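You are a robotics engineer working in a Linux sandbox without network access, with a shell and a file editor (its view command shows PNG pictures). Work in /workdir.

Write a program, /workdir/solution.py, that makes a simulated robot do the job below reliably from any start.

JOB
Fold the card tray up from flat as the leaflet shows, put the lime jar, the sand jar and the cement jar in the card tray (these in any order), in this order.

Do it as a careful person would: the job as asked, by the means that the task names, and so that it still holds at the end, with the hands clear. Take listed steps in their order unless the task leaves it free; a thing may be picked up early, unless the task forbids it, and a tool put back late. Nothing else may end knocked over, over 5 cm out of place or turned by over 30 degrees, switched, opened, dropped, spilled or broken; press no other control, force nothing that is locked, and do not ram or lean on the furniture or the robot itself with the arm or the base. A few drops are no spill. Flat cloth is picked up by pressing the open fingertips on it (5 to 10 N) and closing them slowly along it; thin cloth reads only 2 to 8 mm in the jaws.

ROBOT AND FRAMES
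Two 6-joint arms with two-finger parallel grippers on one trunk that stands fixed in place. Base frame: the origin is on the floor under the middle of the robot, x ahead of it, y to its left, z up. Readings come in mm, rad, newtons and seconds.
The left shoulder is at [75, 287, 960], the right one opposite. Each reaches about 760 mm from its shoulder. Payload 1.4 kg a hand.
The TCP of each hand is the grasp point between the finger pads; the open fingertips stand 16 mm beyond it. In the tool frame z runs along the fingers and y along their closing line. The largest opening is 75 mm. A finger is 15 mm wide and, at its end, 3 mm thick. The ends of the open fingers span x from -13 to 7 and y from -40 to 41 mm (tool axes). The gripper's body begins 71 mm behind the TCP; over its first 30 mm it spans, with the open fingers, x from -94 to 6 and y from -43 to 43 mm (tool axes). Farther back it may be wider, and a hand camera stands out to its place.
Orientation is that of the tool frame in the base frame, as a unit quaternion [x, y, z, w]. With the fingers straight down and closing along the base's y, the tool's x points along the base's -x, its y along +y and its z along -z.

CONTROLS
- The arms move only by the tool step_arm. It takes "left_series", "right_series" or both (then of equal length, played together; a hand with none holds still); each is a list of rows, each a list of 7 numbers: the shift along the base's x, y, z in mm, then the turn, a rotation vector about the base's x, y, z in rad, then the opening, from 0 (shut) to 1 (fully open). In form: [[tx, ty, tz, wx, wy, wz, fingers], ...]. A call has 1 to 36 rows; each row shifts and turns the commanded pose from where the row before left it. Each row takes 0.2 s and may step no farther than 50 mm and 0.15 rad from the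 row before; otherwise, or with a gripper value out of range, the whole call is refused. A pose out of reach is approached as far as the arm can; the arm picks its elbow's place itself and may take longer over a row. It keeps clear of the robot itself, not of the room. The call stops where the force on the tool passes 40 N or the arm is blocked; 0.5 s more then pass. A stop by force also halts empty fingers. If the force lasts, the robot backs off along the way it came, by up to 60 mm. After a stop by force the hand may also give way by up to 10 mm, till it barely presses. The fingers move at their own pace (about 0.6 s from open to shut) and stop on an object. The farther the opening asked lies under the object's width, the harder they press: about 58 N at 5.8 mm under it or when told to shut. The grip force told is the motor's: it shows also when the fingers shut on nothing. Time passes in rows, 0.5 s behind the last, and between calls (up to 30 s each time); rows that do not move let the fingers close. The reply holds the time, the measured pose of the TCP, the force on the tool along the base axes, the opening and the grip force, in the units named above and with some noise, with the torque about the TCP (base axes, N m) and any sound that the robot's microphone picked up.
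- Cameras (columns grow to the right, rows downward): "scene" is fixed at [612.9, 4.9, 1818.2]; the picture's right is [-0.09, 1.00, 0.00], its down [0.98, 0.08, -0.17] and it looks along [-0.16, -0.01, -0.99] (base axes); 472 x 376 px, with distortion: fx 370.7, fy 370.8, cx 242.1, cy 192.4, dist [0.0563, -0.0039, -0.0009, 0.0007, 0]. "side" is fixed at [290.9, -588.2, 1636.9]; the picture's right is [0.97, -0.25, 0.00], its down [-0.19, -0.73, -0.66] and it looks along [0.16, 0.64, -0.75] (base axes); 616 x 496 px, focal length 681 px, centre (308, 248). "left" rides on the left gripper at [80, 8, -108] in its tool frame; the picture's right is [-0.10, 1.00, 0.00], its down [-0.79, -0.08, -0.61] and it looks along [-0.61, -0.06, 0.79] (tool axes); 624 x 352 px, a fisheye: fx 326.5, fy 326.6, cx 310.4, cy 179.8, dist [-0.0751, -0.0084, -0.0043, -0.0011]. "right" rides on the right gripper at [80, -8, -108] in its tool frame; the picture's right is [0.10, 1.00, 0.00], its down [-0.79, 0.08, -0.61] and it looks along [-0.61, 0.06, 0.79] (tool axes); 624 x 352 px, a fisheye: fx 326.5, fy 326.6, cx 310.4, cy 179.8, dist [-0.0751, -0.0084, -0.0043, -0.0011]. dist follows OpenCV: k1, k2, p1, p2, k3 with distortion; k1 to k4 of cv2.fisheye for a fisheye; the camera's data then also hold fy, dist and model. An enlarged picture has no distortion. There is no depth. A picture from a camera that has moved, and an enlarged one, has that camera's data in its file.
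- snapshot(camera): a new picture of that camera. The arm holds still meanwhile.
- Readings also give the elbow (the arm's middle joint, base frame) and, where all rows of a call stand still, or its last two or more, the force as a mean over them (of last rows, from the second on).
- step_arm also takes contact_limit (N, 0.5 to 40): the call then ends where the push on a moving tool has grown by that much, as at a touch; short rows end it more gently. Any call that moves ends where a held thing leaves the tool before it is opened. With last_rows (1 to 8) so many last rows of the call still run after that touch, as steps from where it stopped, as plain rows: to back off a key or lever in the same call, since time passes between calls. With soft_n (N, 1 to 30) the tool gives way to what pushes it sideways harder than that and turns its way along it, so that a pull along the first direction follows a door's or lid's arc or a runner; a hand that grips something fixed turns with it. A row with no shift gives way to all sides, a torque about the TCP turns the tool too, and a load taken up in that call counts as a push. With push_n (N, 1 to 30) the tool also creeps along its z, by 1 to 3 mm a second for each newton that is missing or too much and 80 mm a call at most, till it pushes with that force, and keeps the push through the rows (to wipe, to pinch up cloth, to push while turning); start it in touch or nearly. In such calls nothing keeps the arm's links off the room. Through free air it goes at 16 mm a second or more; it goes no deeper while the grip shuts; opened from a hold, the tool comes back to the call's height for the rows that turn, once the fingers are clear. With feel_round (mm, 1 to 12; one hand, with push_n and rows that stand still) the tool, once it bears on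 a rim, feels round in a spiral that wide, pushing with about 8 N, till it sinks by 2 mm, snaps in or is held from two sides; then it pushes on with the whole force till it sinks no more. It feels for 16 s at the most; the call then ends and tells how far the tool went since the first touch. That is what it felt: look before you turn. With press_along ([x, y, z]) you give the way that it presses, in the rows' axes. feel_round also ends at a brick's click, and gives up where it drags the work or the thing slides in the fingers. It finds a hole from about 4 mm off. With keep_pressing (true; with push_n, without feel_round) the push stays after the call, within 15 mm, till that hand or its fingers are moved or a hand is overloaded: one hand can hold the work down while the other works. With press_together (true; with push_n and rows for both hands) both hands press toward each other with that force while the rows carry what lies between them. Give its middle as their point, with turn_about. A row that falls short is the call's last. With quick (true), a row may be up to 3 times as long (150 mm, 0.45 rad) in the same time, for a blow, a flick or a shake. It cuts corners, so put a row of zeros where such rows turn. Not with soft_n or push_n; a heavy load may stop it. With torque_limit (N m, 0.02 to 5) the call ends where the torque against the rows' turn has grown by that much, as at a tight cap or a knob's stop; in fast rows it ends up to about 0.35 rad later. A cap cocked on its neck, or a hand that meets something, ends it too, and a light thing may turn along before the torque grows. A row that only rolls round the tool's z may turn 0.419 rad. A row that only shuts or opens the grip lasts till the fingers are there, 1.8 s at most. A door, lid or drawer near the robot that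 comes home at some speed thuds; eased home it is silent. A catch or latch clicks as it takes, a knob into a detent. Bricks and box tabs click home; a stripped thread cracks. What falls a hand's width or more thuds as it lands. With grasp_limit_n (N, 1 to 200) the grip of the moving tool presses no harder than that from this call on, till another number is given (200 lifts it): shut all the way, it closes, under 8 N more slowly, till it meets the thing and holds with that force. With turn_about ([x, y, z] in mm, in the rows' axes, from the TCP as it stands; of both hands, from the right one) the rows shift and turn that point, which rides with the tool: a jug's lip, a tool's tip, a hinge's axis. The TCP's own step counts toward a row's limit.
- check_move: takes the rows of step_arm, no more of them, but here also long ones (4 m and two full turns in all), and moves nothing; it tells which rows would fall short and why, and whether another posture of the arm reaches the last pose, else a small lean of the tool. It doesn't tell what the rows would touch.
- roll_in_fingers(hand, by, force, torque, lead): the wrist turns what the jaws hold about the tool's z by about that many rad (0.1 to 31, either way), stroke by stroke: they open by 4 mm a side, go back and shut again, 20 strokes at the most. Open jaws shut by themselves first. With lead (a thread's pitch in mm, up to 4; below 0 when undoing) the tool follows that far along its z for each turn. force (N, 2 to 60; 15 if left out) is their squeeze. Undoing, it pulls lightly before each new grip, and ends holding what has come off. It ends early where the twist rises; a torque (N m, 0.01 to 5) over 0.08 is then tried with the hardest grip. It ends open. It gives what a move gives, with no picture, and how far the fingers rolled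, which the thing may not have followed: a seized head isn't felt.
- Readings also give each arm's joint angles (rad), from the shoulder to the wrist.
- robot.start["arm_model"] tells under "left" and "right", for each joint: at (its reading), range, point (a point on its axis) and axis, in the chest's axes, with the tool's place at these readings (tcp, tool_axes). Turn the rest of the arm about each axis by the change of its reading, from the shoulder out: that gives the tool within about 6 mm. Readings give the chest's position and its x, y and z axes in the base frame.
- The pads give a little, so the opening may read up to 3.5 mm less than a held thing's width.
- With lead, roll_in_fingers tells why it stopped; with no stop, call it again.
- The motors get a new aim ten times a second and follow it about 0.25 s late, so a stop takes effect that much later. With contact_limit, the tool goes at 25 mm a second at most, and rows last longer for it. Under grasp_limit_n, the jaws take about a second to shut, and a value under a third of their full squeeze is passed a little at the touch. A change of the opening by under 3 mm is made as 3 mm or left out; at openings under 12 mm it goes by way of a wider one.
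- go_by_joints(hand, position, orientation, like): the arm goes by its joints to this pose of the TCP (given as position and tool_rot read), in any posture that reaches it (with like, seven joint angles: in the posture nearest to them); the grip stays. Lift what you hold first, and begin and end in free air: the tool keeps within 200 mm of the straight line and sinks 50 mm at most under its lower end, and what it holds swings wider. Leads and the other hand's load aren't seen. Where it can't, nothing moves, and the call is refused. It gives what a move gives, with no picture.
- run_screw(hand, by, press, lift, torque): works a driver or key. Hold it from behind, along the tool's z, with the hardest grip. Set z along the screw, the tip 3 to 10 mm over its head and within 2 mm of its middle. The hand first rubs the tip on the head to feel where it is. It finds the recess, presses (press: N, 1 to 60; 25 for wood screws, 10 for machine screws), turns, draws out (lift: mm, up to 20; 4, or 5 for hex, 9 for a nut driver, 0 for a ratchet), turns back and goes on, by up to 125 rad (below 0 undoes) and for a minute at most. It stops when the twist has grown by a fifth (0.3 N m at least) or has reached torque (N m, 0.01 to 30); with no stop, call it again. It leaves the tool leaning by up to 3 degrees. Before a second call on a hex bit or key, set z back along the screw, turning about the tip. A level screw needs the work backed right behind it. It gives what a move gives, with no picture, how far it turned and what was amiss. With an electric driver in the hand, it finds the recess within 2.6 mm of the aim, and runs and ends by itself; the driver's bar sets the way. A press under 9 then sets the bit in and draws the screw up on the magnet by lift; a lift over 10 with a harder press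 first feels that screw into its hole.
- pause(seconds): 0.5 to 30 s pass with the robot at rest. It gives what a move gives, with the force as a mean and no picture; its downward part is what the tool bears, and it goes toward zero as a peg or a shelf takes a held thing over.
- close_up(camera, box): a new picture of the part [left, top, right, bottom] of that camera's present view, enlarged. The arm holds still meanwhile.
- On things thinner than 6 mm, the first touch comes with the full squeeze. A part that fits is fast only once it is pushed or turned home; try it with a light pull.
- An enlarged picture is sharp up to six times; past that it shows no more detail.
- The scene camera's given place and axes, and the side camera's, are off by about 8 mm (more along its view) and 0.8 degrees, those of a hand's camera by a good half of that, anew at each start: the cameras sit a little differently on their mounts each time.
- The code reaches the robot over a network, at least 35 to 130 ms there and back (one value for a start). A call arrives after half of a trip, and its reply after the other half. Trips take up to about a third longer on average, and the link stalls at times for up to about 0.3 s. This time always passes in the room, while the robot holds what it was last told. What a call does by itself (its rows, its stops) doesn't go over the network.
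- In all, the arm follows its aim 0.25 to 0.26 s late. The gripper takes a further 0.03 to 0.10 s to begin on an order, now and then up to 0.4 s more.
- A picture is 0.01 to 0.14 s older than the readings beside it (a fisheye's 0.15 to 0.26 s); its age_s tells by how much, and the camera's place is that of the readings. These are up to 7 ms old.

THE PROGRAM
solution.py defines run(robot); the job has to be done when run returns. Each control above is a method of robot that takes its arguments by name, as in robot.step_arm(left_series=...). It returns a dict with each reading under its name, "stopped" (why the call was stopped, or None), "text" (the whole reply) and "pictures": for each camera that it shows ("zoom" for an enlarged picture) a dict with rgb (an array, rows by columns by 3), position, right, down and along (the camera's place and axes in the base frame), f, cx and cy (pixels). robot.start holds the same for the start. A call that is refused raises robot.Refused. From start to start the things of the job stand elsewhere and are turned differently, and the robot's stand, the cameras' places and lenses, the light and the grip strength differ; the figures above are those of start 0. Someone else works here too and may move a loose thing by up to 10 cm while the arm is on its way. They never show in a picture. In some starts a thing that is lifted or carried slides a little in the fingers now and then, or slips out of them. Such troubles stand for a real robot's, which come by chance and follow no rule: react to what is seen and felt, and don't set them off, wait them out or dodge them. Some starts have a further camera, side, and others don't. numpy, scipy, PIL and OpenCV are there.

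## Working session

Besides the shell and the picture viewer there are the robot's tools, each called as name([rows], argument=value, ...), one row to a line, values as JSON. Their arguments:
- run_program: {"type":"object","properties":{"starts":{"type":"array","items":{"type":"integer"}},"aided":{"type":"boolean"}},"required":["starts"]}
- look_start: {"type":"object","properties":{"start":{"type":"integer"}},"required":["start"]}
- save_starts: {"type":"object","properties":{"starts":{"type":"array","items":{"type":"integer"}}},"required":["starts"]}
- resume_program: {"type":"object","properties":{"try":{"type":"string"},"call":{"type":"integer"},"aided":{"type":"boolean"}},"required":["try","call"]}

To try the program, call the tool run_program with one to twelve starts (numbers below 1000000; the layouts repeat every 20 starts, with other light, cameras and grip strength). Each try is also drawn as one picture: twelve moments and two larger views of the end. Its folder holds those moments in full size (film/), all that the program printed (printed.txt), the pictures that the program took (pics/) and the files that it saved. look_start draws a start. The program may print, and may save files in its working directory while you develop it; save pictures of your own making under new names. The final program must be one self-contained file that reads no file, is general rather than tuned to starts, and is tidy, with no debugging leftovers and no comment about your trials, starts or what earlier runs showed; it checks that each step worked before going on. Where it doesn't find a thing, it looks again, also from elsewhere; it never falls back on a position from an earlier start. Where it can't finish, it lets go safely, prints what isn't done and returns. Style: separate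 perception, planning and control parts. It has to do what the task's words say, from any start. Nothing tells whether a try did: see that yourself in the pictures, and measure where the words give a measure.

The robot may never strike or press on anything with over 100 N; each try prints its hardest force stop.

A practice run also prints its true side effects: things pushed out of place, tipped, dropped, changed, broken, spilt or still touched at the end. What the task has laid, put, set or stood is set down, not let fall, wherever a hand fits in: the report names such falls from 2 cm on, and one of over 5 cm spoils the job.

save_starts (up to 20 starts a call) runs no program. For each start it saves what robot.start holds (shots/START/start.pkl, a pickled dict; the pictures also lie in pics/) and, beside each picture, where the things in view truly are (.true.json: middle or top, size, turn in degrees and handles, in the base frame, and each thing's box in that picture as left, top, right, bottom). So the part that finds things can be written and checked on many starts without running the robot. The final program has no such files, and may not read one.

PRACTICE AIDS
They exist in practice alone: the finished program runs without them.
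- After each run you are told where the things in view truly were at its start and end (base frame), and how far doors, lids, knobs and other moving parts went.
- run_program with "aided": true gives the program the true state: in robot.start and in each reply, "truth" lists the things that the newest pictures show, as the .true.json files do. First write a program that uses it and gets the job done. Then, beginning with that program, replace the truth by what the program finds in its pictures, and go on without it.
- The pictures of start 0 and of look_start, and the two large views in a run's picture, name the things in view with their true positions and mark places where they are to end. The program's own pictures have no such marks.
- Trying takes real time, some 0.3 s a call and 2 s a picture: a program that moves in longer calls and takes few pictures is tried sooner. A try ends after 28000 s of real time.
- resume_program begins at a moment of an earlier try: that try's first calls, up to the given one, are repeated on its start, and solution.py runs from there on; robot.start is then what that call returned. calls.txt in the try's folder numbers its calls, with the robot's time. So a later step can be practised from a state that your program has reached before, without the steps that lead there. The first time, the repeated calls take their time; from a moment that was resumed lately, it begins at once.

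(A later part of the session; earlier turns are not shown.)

```bash
cd /workdir && wc src/*.py && cat src/a_base.py src/b_see.py
```

```text
  256  1225 10210 src/a_base.py
  188  1037  9085 src/b_see.py
  139   882  7121 src/c_see2.py
  319  2067 14716 src/d_plan.py
  190   855  8410 src/e_ctl.py
  460  2114 21299 src/f_job.py
  112   490  7206 src/z_hooks.py
 1664  8670 78047 total
"""Fold a roll-end card tray up from its flat blank and stand three jars in it.

Lengths are in mm, forces in N, moments in N m and angles in degrees (joint angles in rad).
The tray's frame lies on the table under the middle of its floor: u runs across the tray, away
from the robot, and v along it, to the robot's left. su = +1 names the back wall and -1 the front
wall; sv = +1 names the left end and -1 the right end.
"""
import re
from dataclasses import dataclass, field, replace
from itertools import product

import cv2
import numpy as np
from scipy.optimize import least_squares
from scipy.spatial.transform import Rotation


class Trouble(Exception):
    """A step did not go as planned."""


# ======================================================================================
# Geometry
# ======================================================================================

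TABLE = 740.0
U, V, Z = np.eye(3)
DOWN = np.diag([-1.0, 1.0, -1.0])
norm = np.linalg.norm


def sind(angle):
    return np.sin(np.radians(angle))


def cosd(angle):
    return np.cos(np.radians(angle))


def rotation(vector):
    return cv2.Rodrigues(np.array(vector, float))[0]


def rotation_vector(matrix):
    return Rotation.from_matrix(matrix).as_rotvec()


def turn(axis, angle):
    return rotation(axis * np.radians(angle))


def squared_up(matrix):
    left, _, right = np.linalg.svd(np.array(matrix, float))
    return left @ right


class Frame:
    """A rigid placement; calling it takes points from its own axes to the outer ones."""

    def __init__(self, pos=(0, 0, 0), rot=np.eye(3)):
        self.pos, self.rot = np.array(pos, float), rot

    def __call__(self, points):
        return np.asarray(points, float) @ self.rot.T + self.pos

    def __matmul__(self, other):
        return Frame(self(other.pos), self.rot @ other.rot)

    def inverse(self):
        return Frame(-self.pos @ self.rot, self.rot.T)

    def nudged(self, change):
        """Shifted by change[:3] and turned about its origin by change[3:] degrees."""
        return Frame(self.pos + change[:3], rotation(np.radians(change[3:])) @ self.rot)

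    @staticmethod
    def hinged(point, rot):
        return Frame(point - rot @ point, rot)

    @staticmethod
    def on_table(x, y, yaw=0.0):
        return Frame((x, y, TABLE), turn(Z, yaw))


# ======================================================================================
# Models of the tray and of the arms
# ======================================================================================

CARD = 3.0
WALL_HINGE, WALL_HEIGHT = 66.5, 58.0
EAR_HINGE, END_WALL = 105.0, 106.5
FLAP_END = 231.6
JAR_RADIUS, JAR_HEIGHT, LID_HEIGHT, DISH_FLOOR = 22.5, 66.0, 12.0, 4.0


def cut_panels():
    """Name -> (parent, hinge point, hinge axis, corners on the flat blank), parents first."""
    def strip(near, near_half, far, far_half):
        return np.array([(near_half, near), (far_half, far), (-far_half, far), (-near_half, near)])

    panels = {'floor': (None, None, None, strip(-108.5, WALL_HINGE, 108.5, WALL_HINGE))}
    for su in (1, -1):
        panels['wall', su] = ('floor', (su * WALL_HINGE, 0), -su * V,
                              strip(WALL_HINGE, 105.9, 124.4, 105.9)[:, ::-1] * (su, 1))
    ear = np.array([(70, EAR_HINGE), (122.4, EAR_HINGE), (120, 143), (107, 167.4), (70, 167.4)])
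    for sv in (1, -1):
        for su in (1, -1):
            panels['ear', su, sv] = (('wall', su), (0, sv * EAR_HINGE), sv * U, ear * (su, sv))
        parent = 'floor'
        for part, shape in (('outer', (108.5, 68, 166.5, 68)), ('top', (166.5, 64, 173, 64)),
                            ('inner', (173, 63.8, 229, 60.8))):
            panels[part, sv] = (parent, (0, sv * shape[0]), sv * U, strip(*shape) * (1, sv))
            parent = (part, sv)
    return panels


def rim_points(panels, spacing=5.0):
    """Points round every panel, with their directions along the rim and their panels' numbers."""
    points, tangents, owners = [], [], []
    for number, (_, _, _, corners) in enumerate(panels.values()):
        for a, b in zip(corners, np.roll(corners, -1, 0)):
            count = max(1, round(norm(b - a) / spacing))
            points += [(*(a + (b - a) * (k + 0.5) / count), CARD / 2) for k in range(count)]
            tangents += [(*(b - a) / norm(b - a), 0)] * count
            owners += [number] * count
    return np.array(points), np.array(tangents), np.array(owners)


PANELS = cut_panels()
RIM, RIM_TANGENT, RIM_OWNER = rim_points(PANELS)


FLAT, RAISED, CURLED, SUNK, HOME = (0, 0, 0), (45, 18, 1), (50, 48, 60), (15, 45, 58), (90, 81, 99)


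def flap_folds(sv, state):
    """The three creases of an end flap that is in one of the states above."""
    return {(part, sv): angle for part, angle in zip(('outer', 'top', 'inner'), state)}


def ear_folds(sv, angle):
    return {('ear', su, sv): angle for su in (1, -1)}


@dataclass(frozen=True)
class Tray:
    """Where the tray lies, how far each of its creases is folded, and which ends have clicked shut."""
    x: float
    y: float
    yaw: float = 0.0
    folds: dict = field(default_factory=dict)
    closed: tuple = ()

    @property
    def frame(self):
        return Frame.on_table(self.x, self.y, self.yaw)

    @property
    def loose_creases(self):
        return [name for name in self.folds if name[0] == 'wall' or name[-1] not in self.closed]

    def distance_to(self, other):
        return np.hypot(self.x - other.x, self.y - other.y)

    def fold(self, *name):
        return self.folds.get(name, 0.0)

    def folded(self, changes):
        return replace(self, folds={**self.folds, **changes})

    def with_end_closed(self, sv):
        return replace(self.folded({**flap_folds(sv, HOME), **ear_folds(sv, 90)}), closed=(*self.closed, sv))

    def panel_frames(self):
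        frames = {'floor': self.frame}
        for name, (parent, point, axis, _) in PANELS.items():
            if parent:
                crease = Frame.hinged(np.array([*point, CARD / 2]), turn(axis, self.fold(*name)))
                frames[name] = frames[parent] @ crease
        return list(frames.values())

    def place(self, points, owners):
        """Points of the flat blank, carried to where their panels now are."""
        frames = self.panel_frames()
        rot, pos = np.array([f.rot for f in frames]), np.array([f.pos for f in frames])
        return np.einsum('nij,...nj->...ni', rot[owners], points) + pos[owners]


class ArmModel:
    """An arm's kinematics, with its joints' give and the errors that calibration finds."""
    JOINTS = [0, 1, 3, 4, 5, 6]
    LINK_MASS = np.array([0, 1.4, 0.98, 0.47, 0.4, 0.75])
    STIFFNESS = np.array([80, 80, 80, 10, 10, 10.0])
    FLEX = np.radians([0.13, 0.06, 0.14, 0.35, 0.42, 0.3])
    STICKING = np.radians([0.15, 0.38, 0.33, 0.22, 0.26, 0.23])
    # Errors, six each: joint zeros, camera mount, sag per N m, shoulder mount, backlash.
    USUAL_ERRORS = np.array([[0] * 6, [0] * 6, [0, 0, 0.3, 0.5, 0.3, 0.1], [0] * 6, [0] * 6])
    ERROR_SPREAD = np.array([[2] * 6, [5, 5, 5, 0.4, 0.4, 0.4], [0.01, 0.05, 0.1, 0.2, 0.3, 0.1],
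                             [15, 15, 10, 1, 1, 1], [0.15] * 6])

    def __init__(self, start, hand):
        model = start['arm_model'][hand]
        chest = Frame(start['chest position'], np.array(start['chest axes'], float).T)
        self.zero = np.array(model['at'])[self.JOINTS]
        self.low, self.high = np.array(model['range'], float)[self.JOINTS].T
        self.low[2] = max(self.low[2], np.radians(22))  # short of the stretched elbow
        self.points = chest(np.array(model['point'])[self.JOINTS])
        axes = np.array(model['axis'])[self.JOINTS] @ chest.rot.T
        self.axes = axes / norm(axes, axis=1, keepdims=True)
        self.tool = chest @ Frame(model['tcp'], squared_up(np.transpose(model['tool_axes'])))
        tool = Frame(start[hand + '_position'],
                     Rotation.from_quat(start[hand + '_tool_rot']).as_matrix())
        self.mount = tool.inverse() @ camera_frame(start['pictures'][hand])
        self.errors = self.USUAL_ERRORS.copy()

    def chain(self, q):
        """The tool's frame as the robot reads it, and each joint's place and axis."""
        link, points, axes = Frame(), [], []
        for point, axis, angle in zip(self.points, self.axes, q - self.zero):
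            points.append(link(point))
            axes.append(link.rot @ axis)
            link = link @ Frame.hinged(point, rotation(axis * angle))
        return link @ self.tool, np.array(points), np.array(axes)

    def weight_torques(self, q):
        tool, points, axes = self.chain(q)
        centres = np.r_[points[1:2], (points[1:5] + points[2:6]) / 2, [tool((-40, 0, -100))]]
        levers = [self.LINK_MASS[i:] @ (centres[i:] - points[i]) for i in range(6)]
        return -9.81e-3 * np.cross(axes, levers)[:, 2]

    def true_tool(self, q, errors=None, torques=None, heading=0):
        zeros, _, sag, shoulder, backlash = self.errors if errors is None else errors
        torques = self.weight_torques(q) if torques is None else torques
        tool = self.chain(q + np.radians(zeros + sag * torques + backlash * heading))[0]
        origin = Frame(self.points[0])
        return origin.nudged(shoulder) @ origin.inverse() @ tool

    def true_mount(self, errors=None):
        return self.mount.nudged((self.errors if errors is None else errors)[1])

    def solve(self, target, q):
        """Joint angles near q that truly bring the tool nearest to target, and by how much they miss."""
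        for _ in range(40):
            now = self.true_tool(q)
            miss = np.r_[target.pos - now.pos, 200 * rotation_vector(target.rot @ now.rot.T)]
            if norm(miss) < 0.03:
                break
            tool, points, axes = self.chain(q)
            jacobian = np.r_[np.cross(axes, tool.pos - points).T, 200 * axes.T]
            pull = jacobian.T @ miss
            jacobian[:, np.where(pull > 0, q >= self.high, q <= self.low)] = 0
            step = np.linalg.solve(jacobian.T @ jacobian + 25 * np.eye(6), jacobian.T @ miss)
            q = np.clip(q + step / max(1, np.abs(step).max() / 0.4), self.low, self.high)
        return q, norm(miss)


# ======================================================================================
# Perception
# ======================================================================================

def camera_frame(picture):
    axes = np.transpose([picture['right'], picture['down'], picture['along']])
    return Frame(picture['position'], squared_up(axes))


class View:
    """A picture, its lens, and the frame from which it was truly taken."""
    DARK = 0.55

    def __init__(self, picture, frame=None):
        self.frame = frame or camera_frame(picture)
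        self.model, self.dist = picture.get('model'), picture.get('dist')
        self.focal = np.array([picture['f'], picture.get('fy', picture['f'])])
        self.centre = np.array([picture['cx'], picture['cy']])
        self.rgb = np.asarray(picture['rgb'], np.float32)
        smooth = cv2.GaussianBlur(self.rgb, (0, 0), 0.8)
        self.grey = smooth.mean(-1)
        self.warmth = (smooth[..., 0] - smooth[..., 2]) / (smooth.sum(-1) + 30)
        # Card is +1, the table -1, and the robot's dark parts, which may hide either, are 0.
        lit = self.grey > self.DARK * np.percentile(self.grey, 85)
        levels = np.clip(self.warmth[lit] * 500 + 50, 0, 200).astype(np.uint8)
        divide = (cv2.threshold(levels, 0, 255, cv2.THRESH_OTSU)[0] - 50) / 500
        cardness = np.clip((self.warmth - divide) / 0.04, -1, 1)
        self.cardness = np.where(lit | (cardness > 0), cardness, 0).astype(np.float32)

    def through_lens(self, local):
        x, y, depth = np.moveaxis(local, -1, 0)
        if self.model == 'fisheye':
            radius = np.hypot(x, y) + 1e-9
            angle = np.arctan2(radius, depth)
            bend = np.polyval([*self.dist[::-1], 1], np.minimum(angle, 1.25) ** 2)
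            x, y = x * angle * bend / radius, y * angle * bend / radius
        else:
            x, y = x / depth, y / depth
            if self.model == 'radial':
                k1, k2, p1, p2, k3 = self.dist
                r2 = x * x + y * y
                bend = np.polyval([k3, k2, k1, 1], r2)
                x, y = (x * bend + 2 * p1 * x * y + p2 * (r2 + 2 * x * x),
                        y * bend + p1 * (r2 + 2 * y * y) + 2 * p2 * x * y)
        return np.stack([x, y], -1) * self.focal + self.centre

    def pixels(self, points, frame=None):
        return self.through_lens((frame or self.frame).inverse()(points))

    @staticmethod
    def read(image, pixels, outside=np.nan):
        flat = pixels.reshape(-1, pixels.shape[-2], 2).astype(np.float32)
        values = cv2.remap(image, flat, None, cv2.INTER_LINEAR, borderValue=(outside,) * 3)
        return values.reshape(pixels.shape[:-1] + image.shape[2:])


def rim_faces():
    return RIM + np.array([-CARD / 2 * Z, CARD / 2 * Z])[:, None]


def silhouette(view, tray):
    """The mask of what the tray covers in this view."""
    mask = np.zeros(view.grey.shape, np.uint8)
    for face in view.pixels(tray.place(rim_faces(), RIM_OWNER)):
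        for number in range(len(PANELS)):
            corners = np.round(face[RIM_OWNER == number] * 16).astype(np.int32)
            cv2.fillPoly(mask, [corners], 1, shift=4)
    return cv2.morphologyEx(mask, cv2.MORPH_CLOSE, np.ones((7, 7), np.uint8))


def contour(view, tray):
    """The rim points that stand out against the background: points on the blank, their panels,
    their pixels and the outward normals in the picture."""
    faces = rim_faces()
    pixels = view.pixels(tray.place(faces, RIM_OWNER))
    along = view.pixels(tray.place(faces[0] + RIM_TANGENT, RIM_OWNER)) - pixels[0]
    normals = along[:, ::-1] * (1, -1) / (norm(along, axis=1, keepdims=True) + 1e-9)
    mask = silhouette(view, tray).astype(np.float32)
    found = []
    for outward in (normals, -normals):
        face = (((pixels[1] - pixels[0]) * outward).sum(1) > 0).astype(int)
        index = np.arange(len(RIM))
        spots = pixels[face, index]
        beyond = view.read(mask, spots + np.array([2.0, 6.0])[:, None, None] * outward, 0)
        free = np.flatnonzero(beyond.max(0) < 0.5)
        found.append((faces[face, index][free], RIM_OWNER[free], spots[free], outward[free]))
    return [np.concatenate(part) for part in zip(*found)]


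def search_place(view, tray, span, swing):
    """The tray's best place within span mm and swing degrees, on a coarse and then a fine grid."""
    for step, yaw_step in ((16.0, 6.0), (4.0, 1.5)):
        points, owners, _, normals = contour(view, tray)
        points, normals = tray.place(points, owners)[::2], normals[::2]
        slopes = [((view.pixels(points + axis) - view.pixels(points)) * normals).sum(1)
                  for axis in (U, V)]
        outward = np.transpose([*slopes, np.zeros(len(points))])
        outward *= step / (norm(outward, axis=1, keepdims=True) + 1e-9)
        inside, outside = tray.frame.inverse()([points - outward, points + outward])
        shifts = np.arange(-round(span / step), round(span / step) + 1) * step
        grid = np.array(list(product(shifts, shifts, [0])))
        choices = []
        for change in np.arange(-round(swing / yaw_step), round(swing / yaw_step) + 1) * yaw_step:
            frame = replace(tray, yaw=tray.yaw + change).frame
            card, ground = (view.read(view.cardness, view.pixels(frame(side) + grid[:, None]), 0)
                            for side in (inside, outside))
            scores = (card - ground).sum(1) - 0.01 * (norm(grid, axis=1) + abs(change))
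            choices.append((scores.max(), *grid[scores.argmax(), :2], change))
        _, dx, dy, change = max(choices)
        tray = replace(tray, x=tray.x + dx, y=tray.y + dy, yaw=tray.yaw + change)
        span, swing = step, yaw_step
    return tray


def search_fold(view, tray, name, angles):
    """The tray with this crease at whichever of the angles covers the card in the picture best."""
    expected = tray.fold(*name)

    def score(angle):
        covered = view.cardness[silhouette(view, tray.folded({name: angle})) > 0].sum()
        return covered - 1.5 * abs(angle - expected)

    return tray.folded({name: float(max(angles, key=score))})


@dataclass
class Edges:
    """Rim points of the blank, each with the edge in the picture that it belongs to."""
    points: np.ndarray
    owners: np.ndarray
    pixels: np.ndarray
    normals: np.ndarray
    looked_for: int

    def misfit(self, view, tray, frame=None):
        placed = view.pixels(tray.place(self.points, self.owners), frame)
        return ((placed - self.pixels) * self.normals).sum(1)

    def only(self, keep):
        return Edges(self.points[keep], self.owners[keep], self.pixels[keep], self.normals[keep],
                     self.looked_for)


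def match_edges(view, tray, reach):
    """Looks across the tray's contour, up to reach pixels, for the step from card to table."""
    points, owners, spots, normals = contour(view, tray)
    offsets = np.arange(-reach - 2, reach + 2.1, 0.5)
    lines = spots[:, None] + offsets[None, :, None] * normals[:, None]
    warmth, grey = view.read(view.warmth, lines), view.read(view.grey, lines)
    drops = np.nan_to_num(warmth[:, :-8] - warmth[:, 8:])
    drops[~(grey[:, 8:] > 0.75 * grey[:, :-8])] = 0
    rows = np.arange(len(points))[:, None]
    window = np.clip(drops.argmax(1)[:, None] + np.arange(-1, 10), 0, len(offsets) - 1)
    weights = np.maximum(0, -np.diff(np.nan_to_num(warmth[rows, window]))) ** 2 + 1e-12
    offset = (weights * (offsets[window[:, :-1]] + 0.25)).sum(1) / weights.sum(1)
    in_sight = np.abs(view.read(view.cardness, lines[:, [0, -1]], 0)).min(1) > 0.3
    edges = Edges(points, owners, spots + offset[:, None] * normals, normals, int(in_sight.sum()))
    return edges.only(drops.max(1) > 0.045)


def fit_edges(view, tray, place_spread, camera_spread, fold_spread=None, reaches=(10, 5, 3, 3)):
    """Adjusts the tray's place, the camera's frame and the named creases to the edges in the
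    picture, each within about its spread. Gives the tray and the edges that agree with it."""
    names = list(fold_spread or {})
    spread = np.r_[place_spread, camera_spread, [fold_spread[name] for name in names]]
    first_tray, first_frame = tray, view.frame

    def adjusted(scaled):
        change = scaled * spread
        folds = {name: first_tray.fold(*name) + step for name, step in zip(names, change[9:])}
        x, y, yaw = change[:3] + (first_tray.x, first_tray.y, first_tray.yaw)
        return replace(first_tray.folded(folds), x=x, y=y, yaw=yaw), first_frame.nudged(change[3:9])

    scaled = np.zeros(len(spread))
    for reach in reaches:
        edges = match_edges(view, tray, reach)
        scale = max(0.6, reach / 5)

        def residuals(values):
            misfit = edges.misfit(view, *adjusted(values))
            softened = np.sign(misfit) * scale * np.sqrt(np.log1p((misfit / scale) ** 2))
            return np.r_[softened, values]

        scaled = least_squares(residuals, scaled, method='lm', xtol=1e-3, ftol=1e-3).x
        tray, view.frame = adjusted(scaled)
    return tray, edges.only(np.abs(edges.misfit(view, tray)) < 1.5)
```

```bash
cd /workdir && cat src/c_see2.py src/d_plan.py
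```

```text
def find_tray(view, guesses, span, creases):
    """The tray, as the best of these guesses fits within span mm of its place, or None. creases
    names those that may have changed, each with the angles to try."""
    frame, fits = view.frame, []
    for guess in guesses:
        view.frame = frame
        tray = search_place(view, guess, span, swing=span / 8)
        for name, angles in creases.items():
            tray = search_fold(view, tray, name, angles)
        fold_spread = {name: 4.0 for name in [*tray.loose_creases, *creases]}
        tray, edges = fit_edges(view, tray, (10, 10, 3), (0, 0, 1.5, 0.2, 0.2, 0), fold_spread)
        enough = 0.6 if tray.distance_to(guess) > 10 else 0.45
        if len(edges.points) >= max(25, enough * edges.looked_for):
            fits.append((2 * len(edges.points) - edges.looked_for, tray))
    return max(fits, key=lambda fit: fit[0])[1] if fits else None


def find_fingertips(views, model):
    """The open fingertips in the hand's camera: their places on the tool and their pixels.
    They are the only dark thing there that stays put in all the views."""
    steady = np.median([view.rgb.max(-1) for view in views], 0).astype(np.float32)
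    tips, zoom = np.array([[6, -39.3, 15.5], [6, 39.3, 15.5]]), 8
    pixels = []
    for expected in views[0].pixels(tips, model.mount):
        left, top = expected.astype(int) - 40
        patch = cv2.resize(steady[top:top + 90, left:left + 80], None, fx=zoom, fy=zoom,
                           interpolation=cv2.INTER_CUBIC)
        dark = (patch < np.percentile(patch, (8, 65)).mean()).astype(np.uint8)
        _, labels, stats, _ = cv2.connectedComponentsWithStats(dark)
        rows, columns = np.nonzero(labels == 1 + stats[1:, cv2.CC_STAT_AREA].argmax())
        middle = columns[rows < rows.min() + 2.5 * zoom].mean() + 0.5
        pixels.append((left + middle / zoom - 0.5, top + rows.min() / zoom - 0.5))
    plausible = norm(np.array(pixels) - views[0].pixels(tips, model.mount), axis=1) < 25
    return tips[plausible], np.array(pixels)[plausible]


@dataclass
class Sighting:
    """The flat blank's edges as a hand's camera saw them at these joint angles."""
    view: View
    edges: Edges
    q: np.ndarray
    heading: np.ndarray


def fit_arm(model, tray, sightings, fingertips=None):
    """Sets the model's errors so that it explains the sightings; gives the misfit in pixels."""
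    torques = [model.weight_torques(seen.q) for seen in sightings]
    points = [tray.place(seen.edges.points, seen.edges.owners) for seen in sightings]

    def errors_of(scaled):
        return model.USUAL_ERRORS + scaled.reshape(5, 6) * model.ERROR_SPREAD

    def misfits(errors):
        mount = model.true_mount(errors)
        for seen, torque, placed in zip(sightings, torques, points):
            frame = model.true_tool(seen.q, errors, torque, seen.heading) @ mount
            yield ((seen.view.pixels(placed, frame) - seen.edges.pixels) * seen.edges.normals).sum(1)

    def residuals(scaled):
        errors = errors_of(scaled)
        parts = [0.4 * misfit for misfit in misfits(errors)] + [scaled]
        if fingertips is not None:
            placed = sightings[0].view.pixels(fingertips[0], model.true_mount(errors))
            parts.append((placed - fingertips[1]).ravel() / 0.15)
        return np.concatenate(parts)

    start = ((model.errors - model.USUAL_ERRORS) / model.ERROR_SPREAD).ravel()
    model.errors = errors_of(least_squares(residuals, start, method='lm', ftol=1e-4).x)
    return np.array([np.sqrt(np.mean(misfit ** 2)) for misfit in misfits(model.errors)])


def from_above(view, image, xs, ys, height):
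    """The image as a map of the level plane at this height over the table; rows run along x."""
    grid = np.stack(np.meshgrid(xs, ys, [TABLE + height], indexing='ij'), -1)[:, :, 0]
    return view.read(image, view.pixels(grid))


LID_TINTS = {'lime': (1, -1, 0), 'sand': (0, 1, -1), 'cement': (-1, 0, 1)}
LID_RIMS = np.array([(JAR_RADIUS * cosd(angle), JAR_RADIUS * sind(angle), JAR_HEIGHT - depth)
                     for depth in (0, LID_HEIGHT) for angle in range(0, 360, 6)])


def fit_lid(view, tint, foot):
    """Fits an upright jar's foot to its lid's outline; gives it and the share of that which fits."""
    first = foot
    for reach in (0.45, 0.25, 0.15):
        pixels = view.pixels(foot + LID_RIMS)
        hull = cv2.convexHull(pixels.astype(np.float32), returnPoints=False)[:, 0]
        rim, spots, size = LID_RIMS[hull], pixels[hull], np.ptp(pixels, axis=0).max() / 2
        normals = (np.roll(spots, -1, 0) - np.roll(spots, 1, 0))[:, ::-1] * (1, -1)
        normals /= norm(normals, axis=1, keepdims=True)
        offsets = np.linspace(-1, 1, 41) * (reach * size + 2)
        values = np.nan_to_num(view.read(tint, spots[:, None] + offsets[:, None] * normals[:, None]))
        drops = np.maximum(0, values[:, :-1] - values[:, 1:])
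        near_peak = np.abs(offsets[:-1] - offsets[drops.argmax(1), None]) < 2
        weights = (drops * near_peak) ** 2 + 1e-12
        edge = spots + normals * (weights @ (offsets[:-1] + offsets[1:]) / 2 / weights.sum(1))[:, None]
        clear = (drops * near_peak).sum(1) > 0.1

        def residuals(at):
            misfit = ((view.pixels(at + rim) - edge) * normals).sum(1)
            return np.r_[misfit * clear, (at - first) / (30, 30, 2)]

        fit = least_squares(residuals, foot, loss='soft_l1')
        foot = fit.x
    return foot, np.mean(clear & (np.abs(fit.fun[:-3]) < 1 + size / 40))


def find_jar(view, name, near, span):
    """The foot of the jar with this lid, if it stands upright within span mm of near, or None."""
    tint = np.log(view.rgb + 8) @ np.float32(LID_TINTS[name])
    xs, ys = (np.arange(middle - span, middle + span, 2.0) for middle in near[:2])
    radius = np.hypot(*np.mgrid[-32:33:2, -32:33:2])
    disc, ring = (12 < radius) & (radius < 21), (26 < radius) & (radius < 32)
    level = DISH_FLOOR + JAR_HEIGHT - LID_HEIGHT / 2
    excess = np.fmax(from_above(view, tint - np.median(tint), xs, ys, level), 0)
    match = cv2.filter2D(excess, -1, disc / disc.sum() - 0.5 * ring / ring.sum())
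    row, column = np.unravel_index(match.argmax(), match.shape)
    if match.max() < 0.15:
        return None
    foot, share = fit_lid(view, tint, np.array([xs[row], ys[column], TABLE + DISH_FLOOR]))
    return foot if share > 0.6 and abs(foot[2] - TABLE - DISH_FLOOR) < 15 else None


def find_clutter(view, tray, jars):
    """The points behind the flat blank, apart from the jars' dish, where the table is not bare."""
    xs, ys = np.arange(tray.x, 640, 2.0), np.arange(-150, 560, 2.0)
    grey = np.log(cv2.GaussianBlur(from_above(view, view.grey, xs, ys, 0), (0, 0), 1.2) + 5)
    slope = np.hypot(*np.gradient(grey))
    rows, columns = np.nonzero(slope > 0.015)
    points = np.c_[xs[rows], ys[columns]]
    on_blank = np.abs(tray.frame.inverse()(np.c_[points, np.zeros(len(points))])[:, :2])
    apart = (on_blank > (WALL_HINGE + WALL_HEIGHT + 14, FLAP_END + 14)).any(1)
    for jar in jars:
        apart &= norm(points - jar[:2], axis=1) > 95
    return points[apart]


# ======================================================================================
# Planning (aims are in the tray's frame unless said otherwise)
# ======================================================================================

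NOTHING = np.zeros(3)
FULLY_OPEN = 75.0
HAND_AT = {1: 'left', -1: 'right'}
HAND_CORNERS = np.array([(-94, -65, -71), (-94, 65, -71), (6, -65, -71), (6, 65, -71),
                         (102, 0, -108), (-44, 0, -240)])
TRUNK_FRONT = 165.0
BASE = Frame()
CARRYING = 85.0


@dataclass(frozen=True)
class Aim:
    """Where the fingertips are to be and what they are to bear down with. finger picks the tip
    on the tool's +y or -y side, or 0 for their middle. grip, if given, is the opening to ask
    for while the jaws are expected to stand at width."""
    tip: np.ndarray
    rot: np.ndarray
    width: float = 0.0
    force: np.ndarray = field(default_factory=NOTHING.copy)
    moment: np.ndarray = field(default_factory=NOTHING.copy)
    finger: int = 0
    grip: float = None

    @property
    def offset(self):
        return np.array([-1, self.finger * self.width / 2, 16])

    @property
    def tool(self):
        return Frame(self.tip - self.rot @ self.offset, self.rot)

    @property
    def holding(self):
        return self.but(grip=0.0)

    def but(self, **changes):
        return replace(self, **changes)

    def shifted(self, shift):
        return self.but(tip=self.tip + shift)

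    def for_finger(self, finger):
        return self.shifted(self.rot[:, 1] * (finger - self.finger) * self.width / 2).but(finger=finger)

    def placed(self, frame):
        return self.but(tip=frame(self.tip), rot=frame.rot @ self.rot,
                        force=frame.rot @ self.force, moment=frame.rot @ self.moment)

    def way_to(self, goal, step, turn_step):
        """Evenly spaced aims from this one to goal."""
        here = self.for_finger(goal.finger)
        twist = rotation_vector(goal.rot @ here.rot.T)
        count = int(np.ceil(max(1, norm(goal.tip - here.tip) / step, norm(twist) / turn_step,
                                norm(goal.force - here.force) / 2.5,
                                abs(goal.finger * (goal.width - here.width)) / 8) - 1e-6))
        return [goal.but(rot=rotation(twist * share) @ here.rot,
                         **{name: getattr(here, name) * (1 - share) + getattr(goal, name) * share
                            for name in ('tip', 'width', 'force', 'moment')})
                for share in np.arange(1, count + 1) / count]


def posture_for(model, aims, frame, q):
    """The joint angles at the last of these aims, or None if the arm can't take one of them."""
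    for aim in aims:
        tool = aim.placed(frame).tool
        q, miss = model.solve(tool, q)
        room = np.minimum(q - model.low, model.high - q).min()
        if miss > 1 or room < 0.03 or tool(HAND_CORNERS)[:, 0].min() < TRUNK_FRONT:
            return None
    return q


def park_aim(sv):
    """Out of the scene camera's way, in the base frame."""
    return Aim(np.array([270, 470 if sv > 0 else -420, 985.0]), DOWN, FULLY_OPEN)


def searching_aims(sv):
    """High over this hand's half of the table, in the base frame."""
    return [Aim(np.array([x, sv * y, TABLE + 230]), turn(V, -lean) @ DOWN, FULLY_OPEN)
            for x, y, lean in ((380, 170, 25), (470, 170, 40), (300, 60, 15))]


def across(sv, tilt, lean=0.0):
    """Jaws that close across the tray, for the hand at end sv: tilted out over that end, with
    its camera outside, and leaning toward the robot."""
    return turn(V, -lean) @ turn(U, -sv * tilt) @ turn(Z, -sv * 90) @ DOWN


def calibration_aims(model, sv, tray, q, count=12):
    """Varied postures from which this hand's camera sees the flat blank."""
    choices = []
    for roll, lean, tilt, distance, v in product((-80, -40, 0, 40, 80), (-25, -5, 15), (-5, 15, 35),
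                                                 (220, 310), (-20 * sv, 90 * sv)):
        rot = turn(U, -sv * tilt) @ turn(V, lean) @ turn(Z, roll) @ DOWN
        tip = v * V - rot @ (np.array([-0.42, 0, 0.9]) * distance + model.mount.pos - 16 * Z)
        aim = Aim(tip, rot, FULLY_OPEN)
        extent = np.r_[[tip], aim.tool(HAND_CORNERS)]
        looks_down = (rot @ model.mount.rot)[2, 2] < -0.5
        if looks_down and extent[:, 2].min() > 100 and extent[:, 0].max() < 170:
            posture = posture_for(model, [aim], tray.frame, q)
            if posture is not None:
                choices.append((aim, posture))
    if len(choices) < 6:
        raise Trouble('the blank is out of sight of the hand')
    picked = [min(choices, key=lambda choice: norm(choice[1] - q))]
    for _ in range(min(count, len(choices)) - 1):
        picked.append(max(choices, key=lambda choice: min(norm(choice[1] - p) for _, p in picked)))
    tour = []
    while picked:
        aim, q = picked.pop(int(np.argmin([norm(posture - q) for _, posture in picked])))
        tour.append(aim)
    return tour


@dataclass
class Bench:
    """What bounds the tray's place on the table."""
    nearest_x: float
    clutter: np.ndarray
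    jars: dict

    def spot(self, x, y, jar_gap, overhang=0.0):
        """The free place nearest to (x, y), with the tray's middle jar_gap left of the jars."""
        x = max(x, self.nearest_x - overhang)
        y = max([y] + [jar[1] + jar_gap for jar in self.jars.values() if abs(jar[0] - x) < 160])
        in_line = np.sort(self.clutter[np.abs(self.clutter[:, 1] - y) < FLAP_END, 0])
        if len(in_line) > 30:
            x = min(x, in_line[30] - WALL_HINGE - 22)
        return x, y


def look_aim(sv, u=0.0):
    """A hand over its own end of the tray, with the whole tray before its camera."""
    return Aim(np.array([u, sv * 190, 135.0]), across(sv, 10), FULLY_OPEN)


WATCH_AIM = Aim(np.array([-20, 310, 160.0]), across(1, 22), FULLY_OPEN)


class Pry:
    """Lifting a long wall off the table: one fingertip pins its crease, the other one closes
    on its edge, and the hand tilts inward about the first."""
    OPEN, LANDING, CREASE = 70.0, 59.0, 67.0

    def __init__(self, su, angle=0.0, dip=4.0):
        """dip is the outward tilt that brings the outer fingertip down on the table."""
        self.su, self.angle, self.dip = su, angle, dip
        self.press = np.interp(angle, (5, 30), (19, 14)) - 2 * (su < 0)
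        self.span = WALL_HEIGHT * cosd(angle) + CARD / 2 * sind(angle) - 3

    def aim(self, u, tilt=None, width=OPEN, press=0.0, drag=0.0, height=0.0):
        rot = turn(V, self.su * (self.dip if tilt is None else -tilt)) @ across(1, 0)
        return Aim(np.array([self.su * u, 0, CARD + height]), rot, width,
                   np.array([-self.su * drag, 0, -press]), finger=-int(np.sign(rot[0, 1] * self.su)))

    def hover(self, height):
        return self.aim(self.LANDING, height=height)

    def overview(self):
        return self.aim(self.LANDING, 8, height=110)

    def extremes(self):
        return [self.overview(), self.hover(45), self.clamp()[-1], wall_grip(self.su, 110).shifted(self.su * 12 * U)]

    def land(self):
        return [self.hover(4)] + [self.aim(self.LANDING, press=press) for press in (2, self.press)]

    def clamp(self):
        width = self.span - (2.5 if self.angle < 5 else 5)
        return [self.aim(self.LANDING + creep, width=w, press=self.press)
                for w, creep in zip(np.linspace(self.OPEN, width, 6)[1:], (0, 1, 3, 5, 8))]

    def lift(self):
        """A flat wall would slip out of jaws that follow it, so they only squeeze a raised one."""
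        top, grip = (30, None) if self.angle < 5 else (38, 0.0)
        return [self.aim(self.CREASE, tilt, self.clamp()[-1].width,
                         np.interp(tilt, (20, 30, 40), (22, 15, 11)),
                         np.interp(tilt, (20, 40), (2, 0))).but(grip=grip)
                for tilt in np.r_[-self.dip, 2:top:5, top]]

    def let_go(self):
        return [self.lift()[-1].but(width=self.OPEN, force=-5 * Z, grip=None),
                self.aim(self.CREASE, -3, press=3)]

    def gather(self):
        """From about 30 degrees on, shutting the jaws is enough to stand the wall up."""
        return [self.aim(self.LANDING + 3, width=width, press=self.press)
                for width in np.arange(self.OPEN - 4, 15, -4)]


def wall_grip(su, height, tilt=0.0, press=0.0, moment=0.0, v=0.0, rot=across(1, 0)):
    """Shut jaws on a long wall at this height up it, folding it inward by tilt from upright.
    They press down enough that the moment doesn't tip the tray."""
    fold = turn(V, -su * tilt)
    tip = np.array([su * WALL_HINGE, v, CARD / 2]) + fold @ (height * Z)
    return Aim(tip, fold @ rot, 0.0, -(press + moment / (2e-3 * WALL_HINGE)) * Z, -su * moment * V)


def overfold_aims(su, height, top):
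    """Card keeps only about two thirds of a fold, so a wall is folded far past upright."""
    return [wall_grip(su, height, tilt, 3, moment)
            for tilt, moment in ((0, 0.3), (top / 2, 0.65), (top - 18, 0.9), (top, 0.9))]


def hold_aim(sv, tilt=0.0, press=14.0):
    """The hand that holds the front wall, at its far part, while end sv is made up."""
    return wall_grip(-1, 7.5, tilt, press, v=-sv * 80, rot=across(-sv, 15))


def ear_aims(su, sv, wall_angle, top=156):
    """Shut fingers sweep an ear round its crease, and back out: (above, sweep, retreat)."""
    def aim(angle, height=32.0, push=1.0):
        radius = np.interp(angle, (50, 90), (48, 42))
        flank = np.interp(angle, (70, 110), (9.5, -9.5))
        u = WALL_HINGE + 45 * cosd(wall_angle) - radius * sind(angle) + flank
        v = EAR_HINGE + radius * cosd(angle) + 14
        return Aim(np.array([su * u, sv * v, height]), across(sv, 30, 3), 0.0,
                   -push * np.array([su * cosd(angle), sv * sind(angle), 0]))

    return ([aim(-35, 110, 0), aim(-35, 70, 0)],
            [aim(-35, push=0)] + [aim(angle) for angle in np.linspace(-15, top, 12)],
            [aim(top - 25, push=0), aim(top - 50, push=0), aim(top - 75, 37, 0), aim(top - 75, 90, 0)])


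def along(sv, finger, v, z, tilt, width, inward=0.0, up=0.0, u=-4.0):
    """Jaws that close along the tray at end sv; finger is 1 for the outer tip, -1 for the inner."""
    rot = turn(U, -sv * tilt) @ turn(V, -18) @ DOWN
    return Aim(np.array([u, sv * v, z]), rot, width, np.array([0, -sv * inward, up]), finger=finger * sv)


def scoop_aims(sv):
    """The outer finger goes under the lifted end flap: (above, under)."""
    def aim(v, z, tilt):
        return along(sv, 1, v, z, tilt, FULLY_OPEN, u=-25)

    return [aim(244, 100, 22), aim(244, 28, 22)], [aim(242, 11, 22), aim(215, 11, 28), aim(215, 14, 28)]


def raise_aims(sv):
    """It swings the flap up and creases the wall top, on a wide arc: (arc, retreat)."""
    arc = ((208, 37, 27, 75, 1.0, 0.8, -25), (191, 63, 25, 75, 1.2, 0.7, -20),
           (167, 82, 25, 75, 1.4, 0.5, -15), (140, 90, 25, 75, 1.6, 0, -10),
           (115, 90, 25, 75, 1.8, 0, -8), (95, 87, 25, 60, 2.2, -1, -8), (78, 80, 25, 50, 2, -3, -8))
    retreat = ((100, 95, 25, 60), (135, 100, 25, 75), (180, 105, 25, 75), (190, 150, 25, 75))
    return [along(sv, 1, *row) for row in arc], [along(sv, 1, *row, u=-8) for row in retreat]


def upright_aims(sv):
    """Shut fingers push the back wall upright from behind: (above, push, retreat)."""
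    def aim(u, z, push=0.0):
        return Aim(np.array([u, sv * 92, z]), across(sv, 35, 8), 0.0, -push * U)

    return ([aim(80, 130), aim(100, 78)], [aim(100, 42), aim(75, 42, 1.2)],
            [aim(92, 42), aim(92, 78), aim(80, 130)])


def roll_aims(sv, tray):
    """The inner finger rolls the flap over the ears and down the inside: (above, roll). A flap
    that is curled already would sink under it, so then the outer finger stands it up first."""
    down = [along(sv, -1, *row) for row in ((71, 62, 12, 52, 1, -5), (72, 44, 4, 44, 0, -4),
            (76, 28, 0, 37, -1, -3), (85, 18, 0, 28, -1, -2), (95, 15, 0, 17, 0, -1))]
    if tray.fold('inner', sv) > 35:
        under = ((225, 110, 45, 75), (225, 30, 45, 75), (190, 10, 48, 75), (150, 12, 48, 75, 0.5),
                 (128, 24, 45, 75, 1.5), (116, 34, 36, 72, 2.5))
        aims = [along(sv, 1, *row) for row in under]
        return aims[:2], aims[2:] + down
    inner = tray.frame.inverse() @ tray.panel_frames()[list(PANELS).index(('inner', sv))]
    _, v, z = inner((0, sv * FLAP_END, 0))
    behind = max(abs(v), 160) + 18
    over = ((behind + 5, 140, 25, 56), (behind, np.clip(z - 8, 72, 92), 25, 56), (150, 90, 25, 56, 1, 0),
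            (125, 92, 25, 56, 1.5, 0), (97, 90, 25, 56, 2.2, -1.2), (76, 82, 22, 56, 2.2, -3.5))
    aims = [along(sv, -1, *row) for row in over]
    return aims[:2], aims[2:] + down


def seat_aims(sv, gap):
    """Jaws that only just pinch the doubled end wall slide down it, and draw its tabs into their slots."""
    pinch, down = along(sv, 0, END_WALL, 20, 0, 16.0).but(grip=gap), -11 * Z
    return [pinch] * 4 + [pinch.shifted(down).but(force=-18 * Z)] * 4 + [pinch.shifted(down + 3 * Z)]


def free_slot(taken):
    """The place in the tray for the next jar, the farthest from the right hand first."""
    slots = [(-6, 50), (16, 0), (-6, -50)] + list(product((-22, 28, 3), range(60, -61, -10)))
    for slot in slots:
        if all(norm(at[:2] - slot) > 2 * JAR_RADIUS + 4 for at in taken):
            return np.array([*slot, CARD])
    raise Trouble('there is no room for the jar')


def jar_aim(foot, roll, tilt, back=0.0):
    """Open jaws round a jar's shoulder, or back mm short of it, in the frame that foot is in."""
    rot = turn(Z, roll) @ turn(V, -tilt) @ DOWN
    return Aim(foot + (JAR_HEIGHT - LID_HEIGHT) * Z + rot[:, 2] * (12 - back), rot, 68.0)


def jar_grasp(model, q, foot, others, tray, slot):
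    """The roll and tilt of a grasp that clears the other jars and can reach into the slot."""
    def clears(roll):
        offsets = [turn(Z, -roll) @ (other - foot) for other in others]
        return all(norm(np.maximum(0, (abs(a - 8) - 26, abs(abs(b) - 38) - 7))) > JAR_RADIUS + 4
                   for a, b, _ in offsets)

    outward = (foot - model.points[0]) * (1, 1, 0)
    for spare, tilt, roll in product((20, 0), (15, 0, 28, 38), (45, 90, 0, 68, 22, -25, -50, -80)):
        beyond = foot + spare * outward / norm(outward)
        grasp, put = jar_aim(beyond, roll, tilt), jar_aim(slot, 90, tilt)
        take = [jar_aim(beyond, roll, tilt, 75), grasp, grasp.shifted(CARRYING * Z)]
        if (clears(roll) and posture_for(model, take, BASE, q) is not None
                and posture_for(model, [put.shifted(CARRYING * Z), put], tray.frame, q) is not None):
            return roll, tilt
    raise Trouble('no grasp reaches this jar')
```

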